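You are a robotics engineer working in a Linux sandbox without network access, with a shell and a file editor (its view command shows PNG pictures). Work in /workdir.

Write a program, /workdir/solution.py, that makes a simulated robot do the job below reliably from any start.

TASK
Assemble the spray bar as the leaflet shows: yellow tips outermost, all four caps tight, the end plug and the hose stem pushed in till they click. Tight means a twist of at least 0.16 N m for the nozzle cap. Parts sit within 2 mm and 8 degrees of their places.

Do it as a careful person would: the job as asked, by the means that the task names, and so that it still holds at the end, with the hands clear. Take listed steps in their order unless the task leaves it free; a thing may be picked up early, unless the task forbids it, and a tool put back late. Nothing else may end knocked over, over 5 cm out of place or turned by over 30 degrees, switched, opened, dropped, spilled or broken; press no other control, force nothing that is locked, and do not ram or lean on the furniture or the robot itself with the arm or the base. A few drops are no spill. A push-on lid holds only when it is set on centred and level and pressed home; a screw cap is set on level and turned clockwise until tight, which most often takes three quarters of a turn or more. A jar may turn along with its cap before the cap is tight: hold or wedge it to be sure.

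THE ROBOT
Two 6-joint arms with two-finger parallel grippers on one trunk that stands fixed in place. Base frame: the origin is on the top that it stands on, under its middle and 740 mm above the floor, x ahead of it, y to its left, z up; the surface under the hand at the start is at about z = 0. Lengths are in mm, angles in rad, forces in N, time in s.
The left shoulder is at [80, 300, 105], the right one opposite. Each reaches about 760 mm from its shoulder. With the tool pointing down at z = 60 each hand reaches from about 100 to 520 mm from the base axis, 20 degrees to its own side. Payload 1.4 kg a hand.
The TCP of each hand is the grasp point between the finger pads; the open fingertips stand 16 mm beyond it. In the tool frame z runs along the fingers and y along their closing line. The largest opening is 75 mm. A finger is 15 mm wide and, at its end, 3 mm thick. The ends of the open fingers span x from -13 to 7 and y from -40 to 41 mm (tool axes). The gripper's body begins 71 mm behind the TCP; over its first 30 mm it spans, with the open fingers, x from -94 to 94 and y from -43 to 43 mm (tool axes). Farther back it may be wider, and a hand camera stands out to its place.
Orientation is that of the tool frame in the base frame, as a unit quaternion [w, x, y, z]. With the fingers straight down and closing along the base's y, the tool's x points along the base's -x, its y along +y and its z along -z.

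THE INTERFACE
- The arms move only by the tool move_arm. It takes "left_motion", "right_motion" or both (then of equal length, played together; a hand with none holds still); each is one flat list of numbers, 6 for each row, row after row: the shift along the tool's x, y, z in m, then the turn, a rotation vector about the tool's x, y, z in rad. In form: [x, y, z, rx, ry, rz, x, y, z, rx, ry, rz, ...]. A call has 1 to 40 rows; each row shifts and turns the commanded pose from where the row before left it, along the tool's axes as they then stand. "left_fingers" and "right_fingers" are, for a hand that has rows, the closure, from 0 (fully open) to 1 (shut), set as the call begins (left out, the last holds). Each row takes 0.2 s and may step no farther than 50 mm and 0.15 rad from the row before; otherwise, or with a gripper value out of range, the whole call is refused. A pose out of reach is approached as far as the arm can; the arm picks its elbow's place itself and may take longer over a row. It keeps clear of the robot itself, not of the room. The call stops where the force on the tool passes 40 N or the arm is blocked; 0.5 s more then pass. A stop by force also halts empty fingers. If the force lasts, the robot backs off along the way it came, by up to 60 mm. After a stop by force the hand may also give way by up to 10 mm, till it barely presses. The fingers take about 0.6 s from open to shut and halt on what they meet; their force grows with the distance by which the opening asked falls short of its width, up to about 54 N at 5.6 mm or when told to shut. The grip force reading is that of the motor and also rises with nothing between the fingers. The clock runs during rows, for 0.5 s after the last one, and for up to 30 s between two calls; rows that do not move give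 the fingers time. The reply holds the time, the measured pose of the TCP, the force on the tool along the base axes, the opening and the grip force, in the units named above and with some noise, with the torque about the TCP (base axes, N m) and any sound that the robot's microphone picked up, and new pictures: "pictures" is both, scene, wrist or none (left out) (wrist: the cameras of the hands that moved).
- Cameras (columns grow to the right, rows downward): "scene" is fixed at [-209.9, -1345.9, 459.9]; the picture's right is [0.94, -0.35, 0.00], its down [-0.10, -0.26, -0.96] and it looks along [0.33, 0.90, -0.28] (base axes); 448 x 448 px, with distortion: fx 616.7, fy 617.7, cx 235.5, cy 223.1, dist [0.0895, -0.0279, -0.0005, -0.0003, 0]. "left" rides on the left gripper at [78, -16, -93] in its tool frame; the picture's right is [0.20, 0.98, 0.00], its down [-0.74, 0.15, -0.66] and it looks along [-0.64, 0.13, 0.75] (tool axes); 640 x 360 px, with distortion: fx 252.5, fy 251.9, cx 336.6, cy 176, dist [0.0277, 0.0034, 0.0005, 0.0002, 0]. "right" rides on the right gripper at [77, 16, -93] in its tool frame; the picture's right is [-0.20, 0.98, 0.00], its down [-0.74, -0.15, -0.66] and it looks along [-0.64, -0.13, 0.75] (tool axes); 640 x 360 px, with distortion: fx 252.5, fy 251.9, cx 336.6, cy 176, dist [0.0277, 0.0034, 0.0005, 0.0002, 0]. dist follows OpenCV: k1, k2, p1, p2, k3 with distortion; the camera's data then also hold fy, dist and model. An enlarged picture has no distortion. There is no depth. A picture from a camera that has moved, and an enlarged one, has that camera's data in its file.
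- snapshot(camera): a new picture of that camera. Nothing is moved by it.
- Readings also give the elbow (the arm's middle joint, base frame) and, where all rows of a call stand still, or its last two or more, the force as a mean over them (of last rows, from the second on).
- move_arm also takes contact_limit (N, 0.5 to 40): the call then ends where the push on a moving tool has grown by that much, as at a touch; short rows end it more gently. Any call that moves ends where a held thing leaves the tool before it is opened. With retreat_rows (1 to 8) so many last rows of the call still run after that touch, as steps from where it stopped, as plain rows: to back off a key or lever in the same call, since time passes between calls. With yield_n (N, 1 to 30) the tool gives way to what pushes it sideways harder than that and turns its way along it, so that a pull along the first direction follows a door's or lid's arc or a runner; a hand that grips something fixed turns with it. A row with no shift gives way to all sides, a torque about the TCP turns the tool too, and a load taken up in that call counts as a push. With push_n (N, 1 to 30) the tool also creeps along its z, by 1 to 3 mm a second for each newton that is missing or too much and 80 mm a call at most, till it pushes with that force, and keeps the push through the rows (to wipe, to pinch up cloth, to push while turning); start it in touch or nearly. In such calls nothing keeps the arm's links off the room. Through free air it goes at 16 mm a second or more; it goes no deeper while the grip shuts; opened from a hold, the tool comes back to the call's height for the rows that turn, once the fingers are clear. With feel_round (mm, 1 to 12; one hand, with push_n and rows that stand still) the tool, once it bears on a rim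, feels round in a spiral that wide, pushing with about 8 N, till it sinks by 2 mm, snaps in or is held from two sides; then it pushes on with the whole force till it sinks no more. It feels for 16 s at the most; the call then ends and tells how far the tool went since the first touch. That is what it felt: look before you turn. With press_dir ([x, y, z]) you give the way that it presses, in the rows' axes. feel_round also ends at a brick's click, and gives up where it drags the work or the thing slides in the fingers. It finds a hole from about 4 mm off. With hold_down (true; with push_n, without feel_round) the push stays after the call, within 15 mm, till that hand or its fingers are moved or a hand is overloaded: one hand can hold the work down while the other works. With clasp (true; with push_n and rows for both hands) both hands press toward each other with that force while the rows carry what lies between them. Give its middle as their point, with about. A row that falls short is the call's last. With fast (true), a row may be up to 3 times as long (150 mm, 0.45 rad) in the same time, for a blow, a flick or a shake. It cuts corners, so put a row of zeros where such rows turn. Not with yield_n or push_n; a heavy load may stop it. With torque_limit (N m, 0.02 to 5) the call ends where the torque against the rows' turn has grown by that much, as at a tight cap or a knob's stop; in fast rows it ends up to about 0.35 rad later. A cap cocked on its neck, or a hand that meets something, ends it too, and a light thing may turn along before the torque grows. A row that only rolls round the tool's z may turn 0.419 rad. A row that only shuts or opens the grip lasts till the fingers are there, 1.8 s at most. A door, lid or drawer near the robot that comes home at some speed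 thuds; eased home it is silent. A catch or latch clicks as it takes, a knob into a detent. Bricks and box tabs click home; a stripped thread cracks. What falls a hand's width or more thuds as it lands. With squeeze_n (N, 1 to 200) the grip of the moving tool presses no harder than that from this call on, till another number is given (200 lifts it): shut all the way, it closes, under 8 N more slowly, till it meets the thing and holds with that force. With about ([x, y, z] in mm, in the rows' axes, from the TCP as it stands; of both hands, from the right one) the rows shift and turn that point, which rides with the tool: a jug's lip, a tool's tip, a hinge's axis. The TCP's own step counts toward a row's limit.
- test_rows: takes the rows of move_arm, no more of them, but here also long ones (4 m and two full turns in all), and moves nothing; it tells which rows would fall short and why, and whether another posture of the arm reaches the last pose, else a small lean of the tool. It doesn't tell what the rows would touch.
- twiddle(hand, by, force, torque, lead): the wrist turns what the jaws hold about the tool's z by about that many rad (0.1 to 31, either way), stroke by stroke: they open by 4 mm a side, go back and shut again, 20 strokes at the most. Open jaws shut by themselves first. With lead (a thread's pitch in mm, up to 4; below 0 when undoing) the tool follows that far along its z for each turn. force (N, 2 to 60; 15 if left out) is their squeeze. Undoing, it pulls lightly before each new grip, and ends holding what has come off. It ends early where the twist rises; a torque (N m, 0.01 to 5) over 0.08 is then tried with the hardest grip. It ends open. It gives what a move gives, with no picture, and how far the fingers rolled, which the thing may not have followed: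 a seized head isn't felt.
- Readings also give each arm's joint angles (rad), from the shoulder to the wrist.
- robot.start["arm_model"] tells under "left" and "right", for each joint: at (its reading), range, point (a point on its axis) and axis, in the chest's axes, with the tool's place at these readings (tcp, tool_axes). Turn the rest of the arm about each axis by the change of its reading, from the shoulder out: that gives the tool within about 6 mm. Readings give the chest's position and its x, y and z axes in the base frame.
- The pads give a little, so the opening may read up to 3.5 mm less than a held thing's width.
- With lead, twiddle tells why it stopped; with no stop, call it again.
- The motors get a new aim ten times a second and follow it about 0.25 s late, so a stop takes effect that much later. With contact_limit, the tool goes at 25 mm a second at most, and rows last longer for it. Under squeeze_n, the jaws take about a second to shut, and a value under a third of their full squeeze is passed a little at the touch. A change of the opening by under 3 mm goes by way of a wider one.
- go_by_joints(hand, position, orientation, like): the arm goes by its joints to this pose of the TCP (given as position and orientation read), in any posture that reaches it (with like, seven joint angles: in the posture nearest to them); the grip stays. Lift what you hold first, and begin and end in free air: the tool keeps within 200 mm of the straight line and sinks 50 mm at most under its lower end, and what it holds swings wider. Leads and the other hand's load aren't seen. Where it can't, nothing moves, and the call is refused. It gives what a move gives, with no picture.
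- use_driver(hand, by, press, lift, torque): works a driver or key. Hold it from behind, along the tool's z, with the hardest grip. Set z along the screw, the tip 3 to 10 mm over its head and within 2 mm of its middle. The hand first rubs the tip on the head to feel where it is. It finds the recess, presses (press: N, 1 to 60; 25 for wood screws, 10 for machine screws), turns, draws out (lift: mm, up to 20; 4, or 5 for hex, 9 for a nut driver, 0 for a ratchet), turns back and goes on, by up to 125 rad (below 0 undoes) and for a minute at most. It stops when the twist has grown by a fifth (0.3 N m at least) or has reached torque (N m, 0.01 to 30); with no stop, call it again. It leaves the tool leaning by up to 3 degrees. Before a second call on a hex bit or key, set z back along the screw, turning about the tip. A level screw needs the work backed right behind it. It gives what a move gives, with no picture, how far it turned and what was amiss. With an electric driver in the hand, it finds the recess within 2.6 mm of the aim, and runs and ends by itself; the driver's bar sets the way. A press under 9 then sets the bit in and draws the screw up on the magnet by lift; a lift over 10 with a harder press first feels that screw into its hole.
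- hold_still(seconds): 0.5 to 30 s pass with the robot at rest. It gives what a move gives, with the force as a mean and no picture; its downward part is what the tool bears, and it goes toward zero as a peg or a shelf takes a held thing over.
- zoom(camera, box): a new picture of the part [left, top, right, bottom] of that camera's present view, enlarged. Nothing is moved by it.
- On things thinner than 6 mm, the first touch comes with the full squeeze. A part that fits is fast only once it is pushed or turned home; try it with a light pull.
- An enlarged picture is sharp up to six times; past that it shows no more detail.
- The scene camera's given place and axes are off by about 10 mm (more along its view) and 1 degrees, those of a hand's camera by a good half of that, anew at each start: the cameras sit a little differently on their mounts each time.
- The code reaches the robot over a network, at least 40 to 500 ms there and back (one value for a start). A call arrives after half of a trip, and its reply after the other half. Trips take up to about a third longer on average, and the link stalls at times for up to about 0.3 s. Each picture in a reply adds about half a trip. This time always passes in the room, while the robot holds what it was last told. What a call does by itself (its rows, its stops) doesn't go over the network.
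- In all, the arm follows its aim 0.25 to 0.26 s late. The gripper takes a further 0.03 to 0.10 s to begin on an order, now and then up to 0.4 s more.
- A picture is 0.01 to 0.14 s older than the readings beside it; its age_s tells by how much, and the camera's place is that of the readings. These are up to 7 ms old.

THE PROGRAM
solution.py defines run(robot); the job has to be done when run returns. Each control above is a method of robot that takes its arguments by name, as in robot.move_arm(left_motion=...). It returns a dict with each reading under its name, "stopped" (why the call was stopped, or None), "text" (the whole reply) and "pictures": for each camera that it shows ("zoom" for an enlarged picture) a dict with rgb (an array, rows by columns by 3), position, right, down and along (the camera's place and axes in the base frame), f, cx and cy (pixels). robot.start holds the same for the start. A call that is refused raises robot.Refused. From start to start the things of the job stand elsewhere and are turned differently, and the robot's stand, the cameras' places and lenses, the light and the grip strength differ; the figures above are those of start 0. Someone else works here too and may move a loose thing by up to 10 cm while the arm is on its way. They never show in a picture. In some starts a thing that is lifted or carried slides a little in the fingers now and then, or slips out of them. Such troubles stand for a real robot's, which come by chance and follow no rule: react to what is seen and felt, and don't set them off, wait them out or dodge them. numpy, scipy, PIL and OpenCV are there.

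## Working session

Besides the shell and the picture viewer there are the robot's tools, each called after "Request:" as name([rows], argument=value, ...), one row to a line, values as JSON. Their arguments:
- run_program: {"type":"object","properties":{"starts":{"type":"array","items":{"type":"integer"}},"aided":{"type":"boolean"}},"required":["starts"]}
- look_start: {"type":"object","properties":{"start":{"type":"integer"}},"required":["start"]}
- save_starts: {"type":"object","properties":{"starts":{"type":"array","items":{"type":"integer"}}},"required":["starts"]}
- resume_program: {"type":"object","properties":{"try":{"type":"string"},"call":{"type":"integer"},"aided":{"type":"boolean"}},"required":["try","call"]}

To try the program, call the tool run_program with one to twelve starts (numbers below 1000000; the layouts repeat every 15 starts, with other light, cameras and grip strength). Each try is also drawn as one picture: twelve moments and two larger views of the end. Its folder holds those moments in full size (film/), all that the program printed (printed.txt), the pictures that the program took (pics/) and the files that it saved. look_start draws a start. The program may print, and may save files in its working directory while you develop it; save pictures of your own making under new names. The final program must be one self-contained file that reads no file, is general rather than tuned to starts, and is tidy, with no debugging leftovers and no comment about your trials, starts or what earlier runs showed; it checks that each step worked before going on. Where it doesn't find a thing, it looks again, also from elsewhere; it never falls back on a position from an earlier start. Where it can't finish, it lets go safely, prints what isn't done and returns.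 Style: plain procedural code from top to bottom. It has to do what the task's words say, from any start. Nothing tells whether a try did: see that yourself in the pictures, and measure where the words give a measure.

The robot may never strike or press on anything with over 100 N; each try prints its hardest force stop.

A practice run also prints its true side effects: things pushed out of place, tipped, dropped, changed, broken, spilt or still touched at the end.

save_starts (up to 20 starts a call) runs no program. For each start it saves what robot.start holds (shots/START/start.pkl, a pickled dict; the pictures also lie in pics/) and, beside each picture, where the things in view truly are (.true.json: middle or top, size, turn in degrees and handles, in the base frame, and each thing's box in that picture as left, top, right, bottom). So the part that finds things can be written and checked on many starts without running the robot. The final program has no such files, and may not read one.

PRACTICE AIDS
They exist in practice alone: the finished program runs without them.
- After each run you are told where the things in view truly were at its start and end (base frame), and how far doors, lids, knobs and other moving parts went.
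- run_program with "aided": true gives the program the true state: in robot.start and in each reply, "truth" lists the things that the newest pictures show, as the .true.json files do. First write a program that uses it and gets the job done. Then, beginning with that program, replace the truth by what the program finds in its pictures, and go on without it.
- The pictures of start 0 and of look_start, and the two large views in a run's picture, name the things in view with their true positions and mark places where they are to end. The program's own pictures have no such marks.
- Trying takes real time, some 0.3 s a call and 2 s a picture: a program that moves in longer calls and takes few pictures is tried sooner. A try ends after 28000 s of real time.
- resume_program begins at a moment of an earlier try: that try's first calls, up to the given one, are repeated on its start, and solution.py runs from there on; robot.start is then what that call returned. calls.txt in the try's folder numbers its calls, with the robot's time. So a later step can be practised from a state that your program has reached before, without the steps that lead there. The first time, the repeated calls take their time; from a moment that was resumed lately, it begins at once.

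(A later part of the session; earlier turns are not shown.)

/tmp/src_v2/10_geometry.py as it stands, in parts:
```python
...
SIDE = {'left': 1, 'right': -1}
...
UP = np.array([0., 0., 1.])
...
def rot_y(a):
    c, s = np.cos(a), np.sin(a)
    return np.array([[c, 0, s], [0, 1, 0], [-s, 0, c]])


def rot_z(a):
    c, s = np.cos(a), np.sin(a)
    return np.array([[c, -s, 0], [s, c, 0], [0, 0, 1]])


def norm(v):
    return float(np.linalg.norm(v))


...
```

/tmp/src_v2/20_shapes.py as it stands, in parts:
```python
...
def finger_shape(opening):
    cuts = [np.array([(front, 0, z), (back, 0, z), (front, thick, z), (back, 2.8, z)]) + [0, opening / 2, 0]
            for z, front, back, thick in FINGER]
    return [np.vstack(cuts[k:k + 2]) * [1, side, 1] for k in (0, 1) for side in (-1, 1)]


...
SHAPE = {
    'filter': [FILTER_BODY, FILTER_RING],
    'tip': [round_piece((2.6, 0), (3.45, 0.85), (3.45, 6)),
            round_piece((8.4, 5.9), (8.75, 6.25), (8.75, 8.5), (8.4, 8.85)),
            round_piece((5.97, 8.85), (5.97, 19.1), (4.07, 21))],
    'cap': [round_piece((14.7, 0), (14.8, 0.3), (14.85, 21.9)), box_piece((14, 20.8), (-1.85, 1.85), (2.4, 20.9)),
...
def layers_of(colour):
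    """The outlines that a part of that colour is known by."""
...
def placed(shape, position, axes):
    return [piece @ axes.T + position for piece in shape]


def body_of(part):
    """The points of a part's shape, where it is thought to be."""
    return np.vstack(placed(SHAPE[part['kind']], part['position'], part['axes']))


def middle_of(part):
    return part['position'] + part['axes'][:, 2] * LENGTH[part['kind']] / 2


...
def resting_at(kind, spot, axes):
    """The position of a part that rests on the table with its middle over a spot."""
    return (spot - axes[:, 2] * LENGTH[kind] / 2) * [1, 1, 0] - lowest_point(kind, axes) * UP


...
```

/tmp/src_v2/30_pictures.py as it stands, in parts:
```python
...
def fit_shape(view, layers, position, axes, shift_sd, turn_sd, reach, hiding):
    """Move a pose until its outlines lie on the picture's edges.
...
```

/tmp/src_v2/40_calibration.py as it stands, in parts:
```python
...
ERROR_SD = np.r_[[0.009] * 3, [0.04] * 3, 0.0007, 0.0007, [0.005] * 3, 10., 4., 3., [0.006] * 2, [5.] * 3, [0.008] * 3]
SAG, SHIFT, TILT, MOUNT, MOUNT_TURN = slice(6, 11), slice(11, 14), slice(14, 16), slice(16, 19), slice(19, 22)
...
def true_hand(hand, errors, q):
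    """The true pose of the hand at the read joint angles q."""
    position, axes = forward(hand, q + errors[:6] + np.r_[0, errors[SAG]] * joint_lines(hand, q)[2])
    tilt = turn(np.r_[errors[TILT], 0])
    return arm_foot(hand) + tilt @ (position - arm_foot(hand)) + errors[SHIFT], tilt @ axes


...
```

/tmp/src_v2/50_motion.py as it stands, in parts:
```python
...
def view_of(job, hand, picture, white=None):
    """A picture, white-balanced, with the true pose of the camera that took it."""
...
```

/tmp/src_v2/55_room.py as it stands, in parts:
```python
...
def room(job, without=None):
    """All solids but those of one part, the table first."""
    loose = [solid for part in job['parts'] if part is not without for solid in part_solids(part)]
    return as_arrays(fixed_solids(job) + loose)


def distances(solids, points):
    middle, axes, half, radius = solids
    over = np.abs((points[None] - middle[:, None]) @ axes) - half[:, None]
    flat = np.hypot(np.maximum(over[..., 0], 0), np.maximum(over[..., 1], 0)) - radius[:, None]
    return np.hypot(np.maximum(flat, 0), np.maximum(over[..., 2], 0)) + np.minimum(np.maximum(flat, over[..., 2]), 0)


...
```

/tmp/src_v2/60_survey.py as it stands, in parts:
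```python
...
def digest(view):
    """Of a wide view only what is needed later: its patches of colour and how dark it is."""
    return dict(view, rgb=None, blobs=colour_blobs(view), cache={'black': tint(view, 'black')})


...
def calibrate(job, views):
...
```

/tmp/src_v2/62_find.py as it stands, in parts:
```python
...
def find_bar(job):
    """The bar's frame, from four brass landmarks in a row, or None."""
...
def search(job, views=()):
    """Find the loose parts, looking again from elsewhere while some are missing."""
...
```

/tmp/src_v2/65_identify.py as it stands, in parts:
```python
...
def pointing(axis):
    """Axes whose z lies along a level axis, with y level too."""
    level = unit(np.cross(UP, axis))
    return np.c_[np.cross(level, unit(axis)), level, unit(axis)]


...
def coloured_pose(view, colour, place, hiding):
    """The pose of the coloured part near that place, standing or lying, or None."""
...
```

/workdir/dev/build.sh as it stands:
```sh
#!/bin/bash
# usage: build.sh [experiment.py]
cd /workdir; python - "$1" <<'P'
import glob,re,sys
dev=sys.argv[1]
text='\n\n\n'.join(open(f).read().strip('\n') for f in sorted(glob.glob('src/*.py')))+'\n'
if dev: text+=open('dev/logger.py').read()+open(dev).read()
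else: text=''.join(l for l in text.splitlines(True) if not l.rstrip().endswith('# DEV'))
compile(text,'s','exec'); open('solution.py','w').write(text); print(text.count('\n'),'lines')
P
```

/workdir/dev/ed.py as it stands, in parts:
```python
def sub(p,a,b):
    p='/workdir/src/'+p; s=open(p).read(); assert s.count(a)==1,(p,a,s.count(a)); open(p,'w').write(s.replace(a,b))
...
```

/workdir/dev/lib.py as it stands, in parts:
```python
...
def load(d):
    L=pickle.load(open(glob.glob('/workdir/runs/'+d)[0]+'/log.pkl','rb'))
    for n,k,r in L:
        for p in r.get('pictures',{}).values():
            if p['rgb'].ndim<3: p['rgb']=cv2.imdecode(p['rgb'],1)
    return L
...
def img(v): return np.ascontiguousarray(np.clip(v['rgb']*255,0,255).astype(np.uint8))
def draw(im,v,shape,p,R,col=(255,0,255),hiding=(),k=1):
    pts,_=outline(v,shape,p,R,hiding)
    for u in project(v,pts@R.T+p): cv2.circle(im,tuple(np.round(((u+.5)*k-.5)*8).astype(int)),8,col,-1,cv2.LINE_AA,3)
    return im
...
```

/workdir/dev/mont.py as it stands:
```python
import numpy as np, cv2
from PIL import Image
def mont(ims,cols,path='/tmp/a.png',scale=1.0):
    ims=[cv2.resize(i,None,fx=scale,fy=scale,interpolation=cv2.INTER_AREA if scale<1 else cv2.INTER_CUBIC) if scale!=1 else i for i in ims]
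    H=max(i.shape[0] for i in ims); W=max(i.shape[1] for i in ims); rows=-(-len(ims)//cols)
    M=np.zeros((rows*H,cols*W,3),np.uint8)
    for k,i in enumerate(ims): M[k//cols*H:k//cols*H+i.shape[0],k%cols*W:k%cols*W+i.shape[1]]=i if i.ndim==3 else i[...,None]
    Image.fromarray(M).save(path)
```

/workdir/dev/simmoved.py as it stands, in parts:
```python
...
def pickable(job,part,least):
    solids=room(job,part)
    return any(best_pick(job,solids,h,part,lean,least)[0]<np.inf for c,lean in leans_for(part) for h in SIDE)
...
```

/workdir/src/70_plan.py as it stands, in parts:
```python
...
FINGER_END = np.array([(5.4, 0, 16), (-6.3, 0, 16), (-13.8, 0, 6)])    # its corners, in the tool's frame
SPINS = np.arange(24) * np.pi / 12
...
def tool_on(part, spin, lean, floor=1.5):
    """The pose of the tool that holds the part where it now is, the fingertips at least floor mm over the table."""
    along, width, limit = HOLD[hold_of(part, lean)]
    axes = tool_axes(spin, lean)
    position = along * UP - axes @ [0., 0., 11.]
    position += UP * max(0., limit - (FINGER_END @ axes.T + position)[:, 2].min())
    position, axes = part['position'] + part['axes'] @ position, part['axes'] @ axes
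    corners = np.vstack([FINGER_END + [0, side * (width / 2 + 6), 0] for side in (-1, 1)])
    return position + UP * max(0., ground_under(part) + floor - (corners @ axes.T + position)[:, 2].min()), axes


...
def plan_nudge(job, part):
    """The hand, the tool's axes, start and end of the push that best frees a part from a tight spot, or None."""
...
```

View /tmp/m.png

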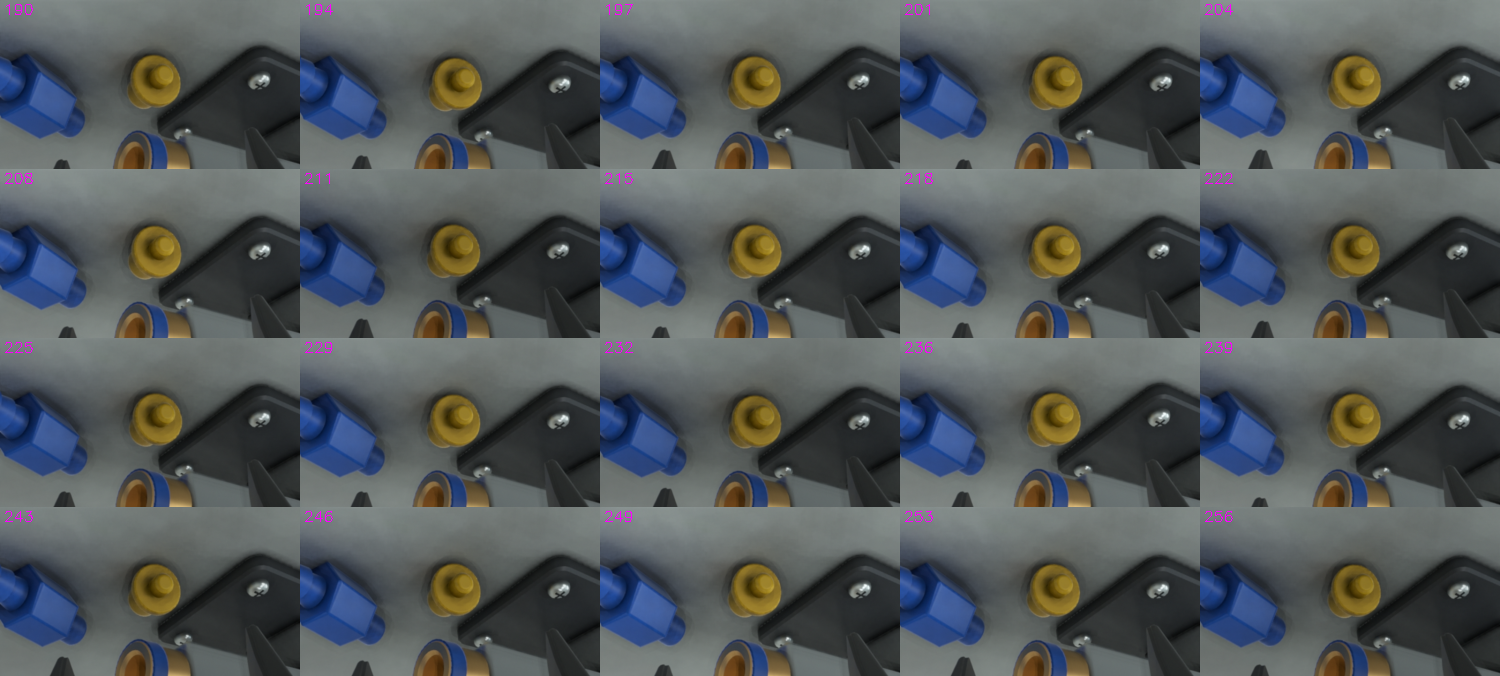

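```bash
cd /workdir; python - <<'P'
import glob,cv2,numpy as np,json
F=sorted(glob.glob('/workdir/runs/040_start129/pics/*zoom.png'),key=lambda f:int(f.split('/')[-1].split('_')[0]))
sel=F[-36:-20]
ims=[]
for f in sel:
    j=json.load(open(f[:-3]+'json')); print(f.split('/')[-1],np.round(j['position']),np.round(j['along'],2))
    im=cv2.resize(cv2.imread(f),(375,211),interpolation=cv2.INTER_AREA); cv2.putText(im,f.split('/')[-1][:3],(3,14),0,0.5,(255,0,255),1); ims.append(im)
cv2.imwrite('/tmp/m.png',np.vstack([np.hstack(ims[i:i+4]) for i in range(0,16,4)]))
P
sed -n '112,152p' runs/040_start129/calls.txt | awk '{printf "%s(%s):%s ", $1,$2,$4} END{print ""}'
```

```text
137_zoom.png [ 252. -208.  213.] [ 0.71  0.27 -0.65]
139_zoom.png [ 250. -209.  201.] [ 0.72  0.26 -0.65]
143_zoom.png [ 252. -208.  195.] [ 0.71  0.26 -0.65]
147_zoom.png [ 323. -262.  150.] [ 0.45 -0.61 -0.65]
149_zoom.png [ 327. -260.  120.] [ 0.43 -0.62 -0.66]
151_zoom.png [ 328. -259.  108.] [ 0.43 -0.62 -0.66]
157_zoom.png [ 277. -252.  209.] [ 0.5   0.6  -0.63]
159_zoom.png [ 277. -251.  192.] [ 0.5   0.61 -0.61]
161_zoom.png [ 278. -250.  194.] [ 0.5   0.6  -0.63]
166_zoom.png [ 278. -250.  201.] [ 0.49  0.6  -0.64]
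169_zoom.png [ 188. -238.  101.] [ 0.96  0.13 -0.24]
171_zoom.png [ 188. -237.   70.] [ 0.96  0.13 -0.25]
173_zoom.png [ 187. -238.   58.] [ 0.96  0.13 -0.25]
180_zoom.png [ 189. -205.  103.] [ 0.96 -0.12 -0.26]
183_zoom.png [ 228. -303.   99.] [ 0.75  0.57 -0.34]
187_zoom.png [ 227. -301.   97.] [ 0.75  0.57 -0.34]
112(251.8):move_arm 113(253.3):move_arm 114(255.5):move_arm 115(255.7):zoom 116(258.0):test_rows 117(262.7):move_arm 118(262.8):zoom 119(266.0):move_arm 120(266.2):zoom 121(268.5):move_arm 122(268.6):zoom 123(270.6):move_arm 124(273.4):move_arm 125(273.8):test_rows 126(279.6):move_arm 127(279.8):zoom 128(284.0):move_arm 129(284.2):zoom 130(286.8):move_arm 131(286.9):zoom 132(289.5):move_arm 133(290.9):move_arm 134(293.2):move_arm 135(293.3):zoom 136(294.6):test_rows 137(298.9):move_arm 138(299.0):zoom 139(302.1):move_arm 140(302.2):zoom 141(304.5):move_arm 142(304.6):zoom 143(306.7):move_arm 144(308.1):move_arm 145(310.4):move_arm 146(311.2):test_rows 147(313.8):move_arm 148(313.9):zoom 149(316.4):test_rows 150(320.2):move_arm 151(320.4):zoom 152(328.5):test_rows 
```

View /tmp/m.png

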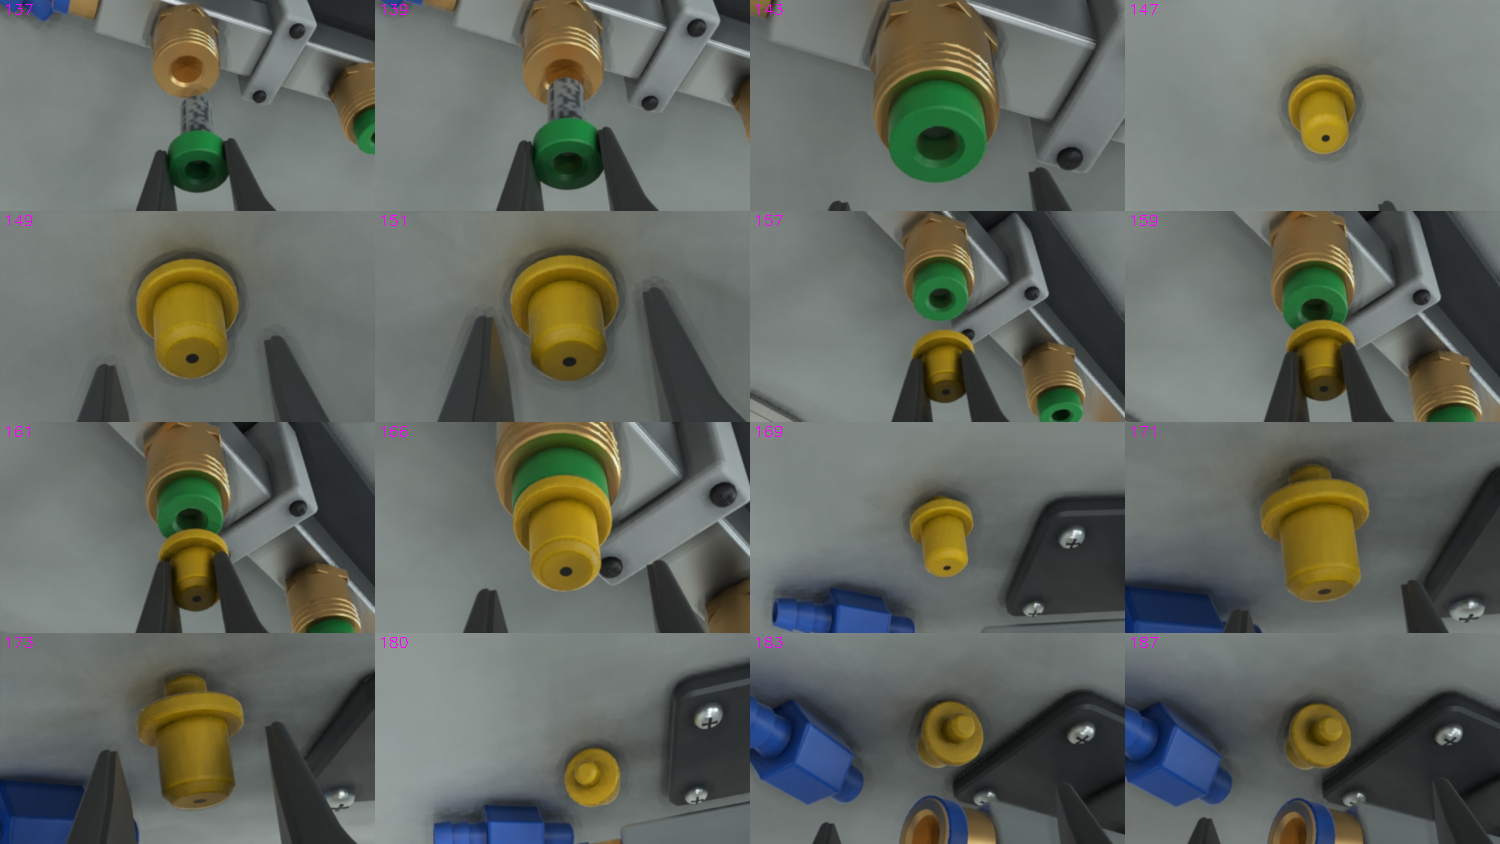

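```bash
cd /workdir; cat runs/040_start129/pics/173_zoom.json | head -c 700; echo; cat runs/040_start129/pics/$(ls runs/040_start129/pics | grep -E 'left.json' | sed -n 2p) | head -c 700; echo; ls runs/040_start129/pics | grep png | head -42 | tr '\n' ' '; cat src/40_calibration.py | head -60; grep -n "def measure_mount" -A22 src/45_map.py
```

```text
{"position": [187.1, -237.5, 58.5], "right": [-0.0909, 0.9851, 0.1455], "down": [0.2685, -0.1164, 0.9562], "along": [0.9589, 0.1261, -0.254], "f": 1458.6, "cx": 251.4, "cy": 370.1, "age_s": 0.025}
{"position": [54.6, 65.1, 335.5], "right": [-0.672, 0.7391, -0.0448], "down": [0.7076, 0.6589, 0.2551], "along": [0.2181, 0.1397, -0.9659], "f": 252.5, "cx": 336.6, "cy": 176.0, "fy": 251.9, "dist": [0.0277, 0.0034, 0.0005, 0.0002, 0], "model": "radial", "age_s": 0.024}
000_left.png 000_right.png 000_scene.png 002_left.png 002_right.png 004_left.png 004_right.png 005_left.png 005_right.png 007_left.png 007_right.png 008_left.png 008_right.png 010_left.png 010_right.png 011_left.png 011_right.png 013_left.png 013_right.png 014_left.png 014_right.png 016_left.png 016_right.png 018_left.png 018_right.png 019_left.png 019_right.png 021_left.png 021_right.png 022_left.png 022_right.png 024_left.png 024_right.png 025_left.png 025_right.png 027_left.png 027_right.png 028_left.png 028_right.png 034_zoom.png 037_zoom.png 039_zoom.png # ---------------------------------------------------------------- calibration
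# The readings come from the motors. Per arm, these numbers turn them into the true pose of the hand:
# joint offsets (6), sag per N m of gravity (5), shift of the arm (3), its tilt (2), shift and turn of the
# camera on its mount (3 + 3).

CAMERA_PLACE = {'left': np.array([77.8, -16., -94.2]), 'right': np.array([76.7, 16., -91.4])}
ERROR_SD = np.r_[[0.009] * 3, [0.04] * 3, 0.0007, 0.0007, [0.005] * 3, 10., 4., 3., [0.006] * 2, [5.] * 3, [0.008] * 3]
SAG, SHIFT, TILT, MOUNT, MOUNT_TURN = slice(6, 11), slice(11, 14), slice(14, 16), slice(16, 19), slice(19, 22)


def camera_axes(hand):
    s = SIDE[hand]
    given = np.array([[0.203 * s, 0.979, 0.], [-0.7385, 0.153 * s, -0.657], [-0.643, 0.1335 * s, 0.754]])
    return Rotation.from_matrix(given.T).as_matrix()


def joint_lines(hand, q):
    """A point on each joint's axis, the axes, and the torque that gravity puts on each joint (N m)."""
    shoulder, elbow, wrist, neck, _, axes = arm_chain(hand, q)
    across = rot_z(q[0])[:, 1]
    points = np.array([arm_foot(hand), shoulder, elbow, wrist, neck, neck])
    lines = np.array([UP, across, across, across, rot_z(q[0]) @ rot_y(q[1] + q[2] + q[3])[:, 0], axes[:, 2]])
    weights = np.array([12., 10., 4., 4., 8.])
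    centres = np.array([(shoulder + elbow) / 2, (elbow + wrist) / 2, wrist, neck, neck + axes @ [10., 0., 60.]])
    torque = [lines[j] @ np.cross(weights[k:] @ (centres[k:] - points[j]), -UP) / 1000
              for j, k in enumerate((0, 0, 1, 3, 4, 4))]
    return points, lines, np.array(torque)


def true_hand(hand, errors, q):
    """The true pose of the hand at the read joint angles q."""
    position, axes = forward(hand, q + errors[:6] + np.r_[0, errors[SAG]] * joint_lines(hand, q)[2])
    tilt = turn(np.r_[errors[TILT], 0])
    return arm_foot(hand) + tilt @ (position - arm_foot(hand)) + errors[SHIFT], tilt @ axes


def true_camera(hand, errors, q):
    position, axes = true_hand(hand, errors, q)
    return position + axes @ (CAMERA_PLACE[hand] + errors[MOUNT]), axes @ turn(errors[MOUNT_TURN]) @ camera_axes(hand)


def camera_slopes(hand, q):
    """How the camera shifts and turns (two 3 x n matrices) with each of the arm's errors."""
    points, lines, torque = joint_lines(hand, q)
    position, axes = forward(hand, q)
    place = position + axes @ CAMERA_PLACE[hand]
    shift, spin = np.zeros((3, len(ERROR_SD))), np.zeros((3, len(ERROR_SD)))
    shift[:, :6], spin[:, :6] = np.cross(lines, place - points).T, lines.T
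    shift[:, SAG], spin[:, SAG] = shift[:, 1:6] * torque[1:], spin[:, 1:6] * torque[1:]
    shift[:, SHIFT] = np.eye(3)
    shift[:, TILT], spin[:, TILT] = np.cross(np.eye(3)[:2], place - arm_foot(hand)).T, np.eye(3)[:, :2]
    shift[:, MOUNT], spin[:, MOUNT_TURN] = axes, axes
    return shift, spin


125:def measure_mount(job, hand, views):
126-    """Find the camera's true place on the hand from the outline of the open fingers, which all views share."""
127-    errors = job['errors'][hand]
128-    place, axes = CAMERA_PLACE[hand] + errors[MOUNT], turn(errors[MOUNT_TURN]) @ camera_axes(hand)
129-    steady = np.percentile([tint(view, 'black') for view in views], 25, axis=0).astype(np.float32)
130-    view = dict(views[0], place=place, axes=axes, cache={'black': steady})
131-    rail = [box_piece((-100, 12), (-90, 90), (-70, -45))]
132-    fit = fit_shape(view, [(finger_shape(75.), 'black', -45, 16)], np.zeros(3), np.eye(3), 4., 0.004, 8., rail)
133-    if fit['match'] > 0.7:
134-        mean, sd = job['prior'][hand]
135-        mean[MOUNT], sd[MOUNT] = fit['axes'].T @ (place - fit['position']) - CAMERA_PLACE[hand], 0.5
136-        mean[MOUNT_TURN], sd[MOUNT_TURN] = turn_vector(fit['axes'].T @ turn(errors[MOUNT_TURN])), 0.003
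```

```bash
cd /workdir; cat > dev/grips.py <<'P'
import glob,re,sys,numpy as np
np.set_printoptions(precision=1,suppress=True)
R=[]
for f in sorted(sum((glob.glob('runs/'+g+'/notes.txt') for g in sys.argv[1:]),[])):
    pl=None; at=None
    for l in open(f):
        m=re.search(r"PLAN (\w+) \[.*?\] \[(.*?)\] \((\S+), '(\w+)', (\S+), (\S+),",l)
        if m: pl=(m[1],float(m[2].split()[-1]),float(m[6])); at=None
        m=re.search(r'at grip \[(.*?)\]',l)
        if m: at=np.array(m[1].split(),float)
        m=re.search(r'gripped (\S+) (\S+)',l)
        if m and at is not None and pl: R.append((f.split('/')[1],*pl,at,float(m[1]))); at=None
for cols in (('yellow','red'),('green',),('black',),('orange','blue')):
    S=[r for r in R if r[1] in cols and (r[2]>0.9 or 'blue' in cols)]
    if not S: continue
    z=np.array([r[4][2] for r in S]); h=np.array([np.hypot(*r[4][:2]) for r in S])
    print(cols,len(S),'too low by',np.percentile(z,[1,10,50,90,99,100]),'aside',np.percentile(h,[50,90,99,100]),'leans',dict(zip(*np.unique([r[3] for r in S],return_counts=True))) if 'blue' not in cols else '')
for r in R:
    if r[1] in('yellow','red') and r[2]>0.9 and (abs(r[3])>0.4 or not 8<r[5]<13 or r[4][2]>2): print(r)
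P
python dev/grips.py '02[4-9]_*' '03[0-8]_*'
```

```text
('yellow', 'red') 142 too low by [-1.5 -1.2 -0.1  0.9  1.8  4.7] aside [0.8 1.5 2.5 4.4] leans {np.float64(-0.2): np.int64(7), np.float64(0.0): np.int64(6), np.float64(0.15): np.int64(114), np.float64(0.3): np.int64(6), np.float64(0.45): np.int64(5), np.float64(0.6): np.int64(4)}
('green',) 152 too low by [-1.4 -1.  -0.2  0.8  1.4  1.8] aside [0.8 1.4 2.2 2.2] leans {np.float64(0.0): np.int64(7), np.float64(0.15): np.int64(120), np.float64(0.3): np.int64(16), np.float64(0.45): np.int64(7), np.float64(0.6): np.int64(2)}
('black',) 121 too low by [-1.4 -1.1  0.2  1.   2.   3. ] aside [1.  1.7 2.3 2.5] leans {np.float64(0.0): np.int64(6), np.float64(0.15): np.int64(89), np.float64(0.3): np.int64(14), np.float64(0.45): np.int64(7), np.float64(0.6): np.int64(5)}
('orange', 'blue') 135 too low by [-2.1 -1.2 -0.3  0.7  1.4  1.6] aside [0.8 1.5 2.2 2.4] leans 
('024_start60', 'yellow', 1.0, 0.15, array([-2.3,  3.8,  4.7]), 16.2)
('025_start43', 'red', 1.0, 0.45, array([-0. , -0.1,  0.1]), 10.4)
('025_start44', 'yellow', 1.0, 0.45, array([ 0.2,  0.2, -0.4]), 10.7)
('025_start52', 'red', 1.0, 0.45, array([ 0.7, -0.9, -1. ]), 10.6)
('025_start54', 'yellow', 1.0, 0.6, array([ 1.8, -0.5, -1. ]), 10.9)
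('027_start43', 'red', 1.0, 0.45, array([ 0.4, -0.5, -0.3]), 10.7)
('027_start54', 'yellow', 1.0, 0.6, array([ 0.7,  0.1, -1. ]), 10.9)
('027_start54', 'red', 1.0, 0.15, array([-0.1, -2. ,  0.6]), 16.5)
('035_start112', 'red', 1.0, 0.45, array([ 0.3, -0.6, -1.3]), 10.7)
('035_start114', 'yellow', 1.0, 0.6, array([ 1.2, -0.1, -0.1]), 10.6)
('036_start114', 'yellow', 1.0, 0.6, array([ 1.2, -0. ,  0.8]), 10.7)
```

```bash
cd /workdir; cat > /tmp/t3.py <<'P'
exec(open('/workdir/dev/lib.py').read())
import json
D='/workdir/runs/040_start129/pics/'
def pic(n):
    j=json.load(open(D+n+'.json')); j['rgb']=cv2.imread(D+n+'.png')[...,::-1].copy(); return j
st=pickle.load(open('/workdir/runs/036_start114/job.pkl','rb'))
job=dict(marks=[],lens={},parts=[],mount=st['mount'],errors={h:np.zeros(len(ERROR_SD)) for h in SIDE},prior={h:(np.zeros(len(ERROR_SD)),ERROR_SD.copy()) for h in SIDE})
names=sorted(f.split('/')[-1][:-4] for f in glob.glob(D+'*.png') if ('left' in f.split('/')[-1] or 'right' in f.split('/')[-1]))[2:]
V=[digest(view_of(job,n[4:],pic(n))) for n in names]
calibrate(job,V); print(job['errors']['right'][MOUNT],find_bar(job)[0])
ims=[]
part=dict(kind='tip',colour='yellow',position=np.array([311.,-222,0]),axes=np.eye(3))
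for n in ('169_zoom','171_zoom','173_zoom'):
    v=view_of(job,'right',pic(n),job['lens']['right']['white']); v['hidden']=np.zeros(v['size'],np.uint8)
    pose=true_hand('right',job['errors']['right'],v['q']); fing=placed(finger_shape(24.),*pose)
    f=coloured_pose(v,'yellow',middle_of(part),fing) if n[:3]=='169' else fit_shape(v,layers_of('yellow'),part['position'],part['axes'],3.,(0.004,0.004,0.02),3.5,fing)
    part.update(position=f['position'],axes=f['axes'])
    yaw=np.arctan2(pose[1][1,2],pose[1][0,2]); lean=np.arccos(-pose[1][2,2])
    C=(FINGER_END@pose[1].T+pose[0]-part['position'])@rot_z(yaw)
    print(n,f['position'],f['axes'][:,2],round(f['match'],2),'lean',round(lean,2),'corners (ahead,side,up)',C.tolist().__repr__() and C.round(1).tolist())
    im=img(v); draw(im,v,SHAPE['tip'],f['position'],f['axes']); draw(im,v,finger_shape(24.),*pose,(0,255,255)); ims.append(cv2.resize(im,(750,422)))
cv2.imwrite('/tmp/m.png',np.hstack(ims[1:])[...,::-1])
P
python /tmp/t3.py
```

```text
[ 4.58 -6.3  -7.09] [339.62 -62.07   0.  ]
169_zoom [ 311.02 -222.44    1.07] [0. 0. 1.] 1.0 lean 0.61 corners (ahead,side,up) [[-1.7, 0.1, 55.4], [7.9, 0.1, 62.1], [8.2, 0.1, 74.6]]
171_zoom [ 311.04 -222.39    1.19] [0. 0. 1.] 1.0 lean 0.6 corners (ahead,side,up) [[-2.8, 0.3, 22.4], [6.8, 0.2, 29.0], [7.4, 0.2, 41.5]]
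173_zoom [ 311.59 -222.44    0.87] [0. 0. 1.] 1.0 lean 0.6 corners (ahead,side,up) [[-4.1, 0.3, 11.2], [5.6, 0.3, 17.8], [6.1, 0.2, 30.3]]
```

View /tmp/m.png

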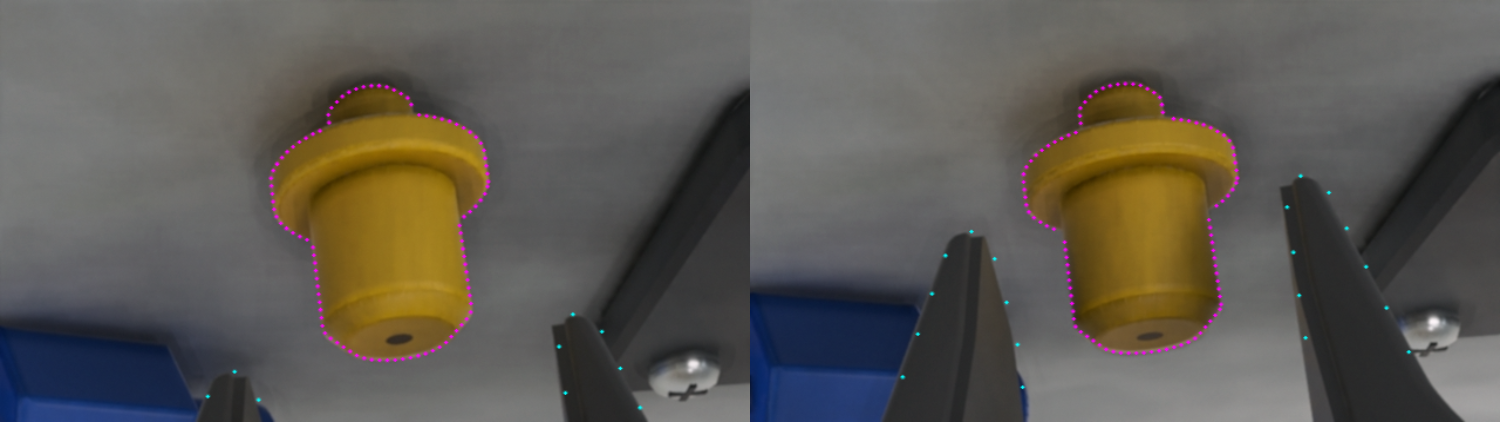

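```bash
cd /workdir; cat > solution.py <<'P'
import numpy as np
def run(robot):
    s = robot.start
    print(s.get('right_position'), s.get('right_width'), list(s)[:6])
    box = [240, 130, 400, 220]
    for w in (19., 15.5, 12.):
        r = robot.move_arm(right_motion=[0.]*18, right_fingers=1 - w/75, squeeze_n=30)
        print(w, r['right_width'], r['right_finger_force'], r['right_position'])
        robot.zoom(camera='right', box=[290, 110, 400, 172])
    r = robot.move_arm(right_motion=[0.]*18, right_fingers=1., squeeze_n=30)
    print(r['right_width'], r['right_finger_force'], r['right_position'])
    robot.zoom(camera='right', box=[290, 110, 400, 172])
P
python - <<'P'
import json
j=json.load(open('/workdir/runs/040_start129/pics/173_zoom.json')); k=j['f']/252.5
print(336.6-j['cx']/k,176-j['cy']/k,640/k,360/k)
P
```

```text
293.0798436857261 111.93154394624982 110.79116961469903 62.3200329082682
```

```bash
cd /workdir; cat > solution.py <<'P'
def run(robot):
    s = robot.start
    print(s.get('right_position'), s.get('right_width'))
    robot.zoom(camera='right', box=[293, 112, 404, 174])
    r = robot.move_arm(right_motion=[0.]*18, right_fingers=1., squeeze_n=30)
    print(r['right_width'], r['right_finger_force'], r['right_position'], r['stopped'], r['text'][-200:])
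    robot.zoom(camera='right', box=[293, 112, 404, 174])
P
```

```text
(no output)
```

Request:
resume_program(try="040_start129", call=141, aided=true)

```text
start 129: the program ran to its end; ended at 304 s after 3 calls; force stops 0; side effects: sb tip0 is still touched; picture: runs/041_start129/film.png
truly, at the start (base frame, mm): tip filter middle [296.0, 340.0, 15.0], turned 38.0 degrees; spray tip middle [311.0, -222.0, 11.0], turned -155.0 degrees; tip filter middle [278.0, 49.0, 15.0], turned -75.0 degrees; spray tip middle [291.0, 114.0, 11.0], turned 89.0 degrees; tip filter middle [117.0, -112.0, 15.0], turned 105.0 degrees; spray tip middle [129.0, -377.0, 11.0], turned 17.0 degrees; tip filter middle [417.0, 165.0, 15.0], turned 38.0 degrees; spray tip middle [379.0, -335.0, 11.0], turned -128.0 degrees; nozzle cap middle [216.0, 242.0, 11.0], turned 22.0 degrees; nozzle cap middle [395.0, 112.0, 11.0], turned 81.0 degrees; nozzle cap middle [158.0, -452.0, 11.0], turned 18.0 degrees; nozzle cap middle [115.0, -39.0, 11.0], turned -108.0 degrees; end plug middle [303.0, 192.0, 10.0], turned -124.0 degrees; hose stem middle [360.0, -251.0, 10.0], turned 119.0 degrees; spray bar leaflet middle [595.0, 48.0, 133.0], turned -87.0 degrees
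truly, at the end (base frame, mm): tip filter middle [340.0, 57.0, 69.0], turned -21.0 degrees; spray tip middle [311.0, -221.0, 11.0], turned -155.0 degrees; tip filter middle [397.0, -50.0, 7.0], turned -36.0 degrees; spray tip middle [291.0, 114.0, 11.0], turned 89.0 degrees; tip filter middle [340.0, -21.0, 69.0], turned 99.0 degrees; spray tip middle [341.0, -177.0, 89.0], turned -23.0 degrees; nozzle cap middle [216.0, 242.0, 11.0], turned 22.0 degrees; nozzle cap middle [395.0, 112.0, 11.0], turned 81.0 degrees; nozzle cap middle [158.0, -452.0, 11.0], turned 18.0 degrees; nozzle cap middle [115.0, -39.0, 11.0], turned -108.0 degrees; end plug middle [303.0, 192.0, 10.0], turned -124.0 degrees; hose stem middle [360.0, -251.0, 10.0], turned 119.0 degrees; spray bar leaflet middle [595.0, 48.0, 133.0], turned -87.0 degrees
[304.4, -221.8, 27.4] 23.7
10.7 29.7 [303.9, -221.6, 26.8] None 
right_elbow: [-12.2, -324.5, 351.3]
right joints allow a turn about the tool's z of: [2.094, -2.269]
chest position: [0.2, -0.1, 104.9]
chest axes: [[1.0, 0.0, 0.0], [0.0, 1.0, 0.0], [0.0, 0.0, 1.0]]
```

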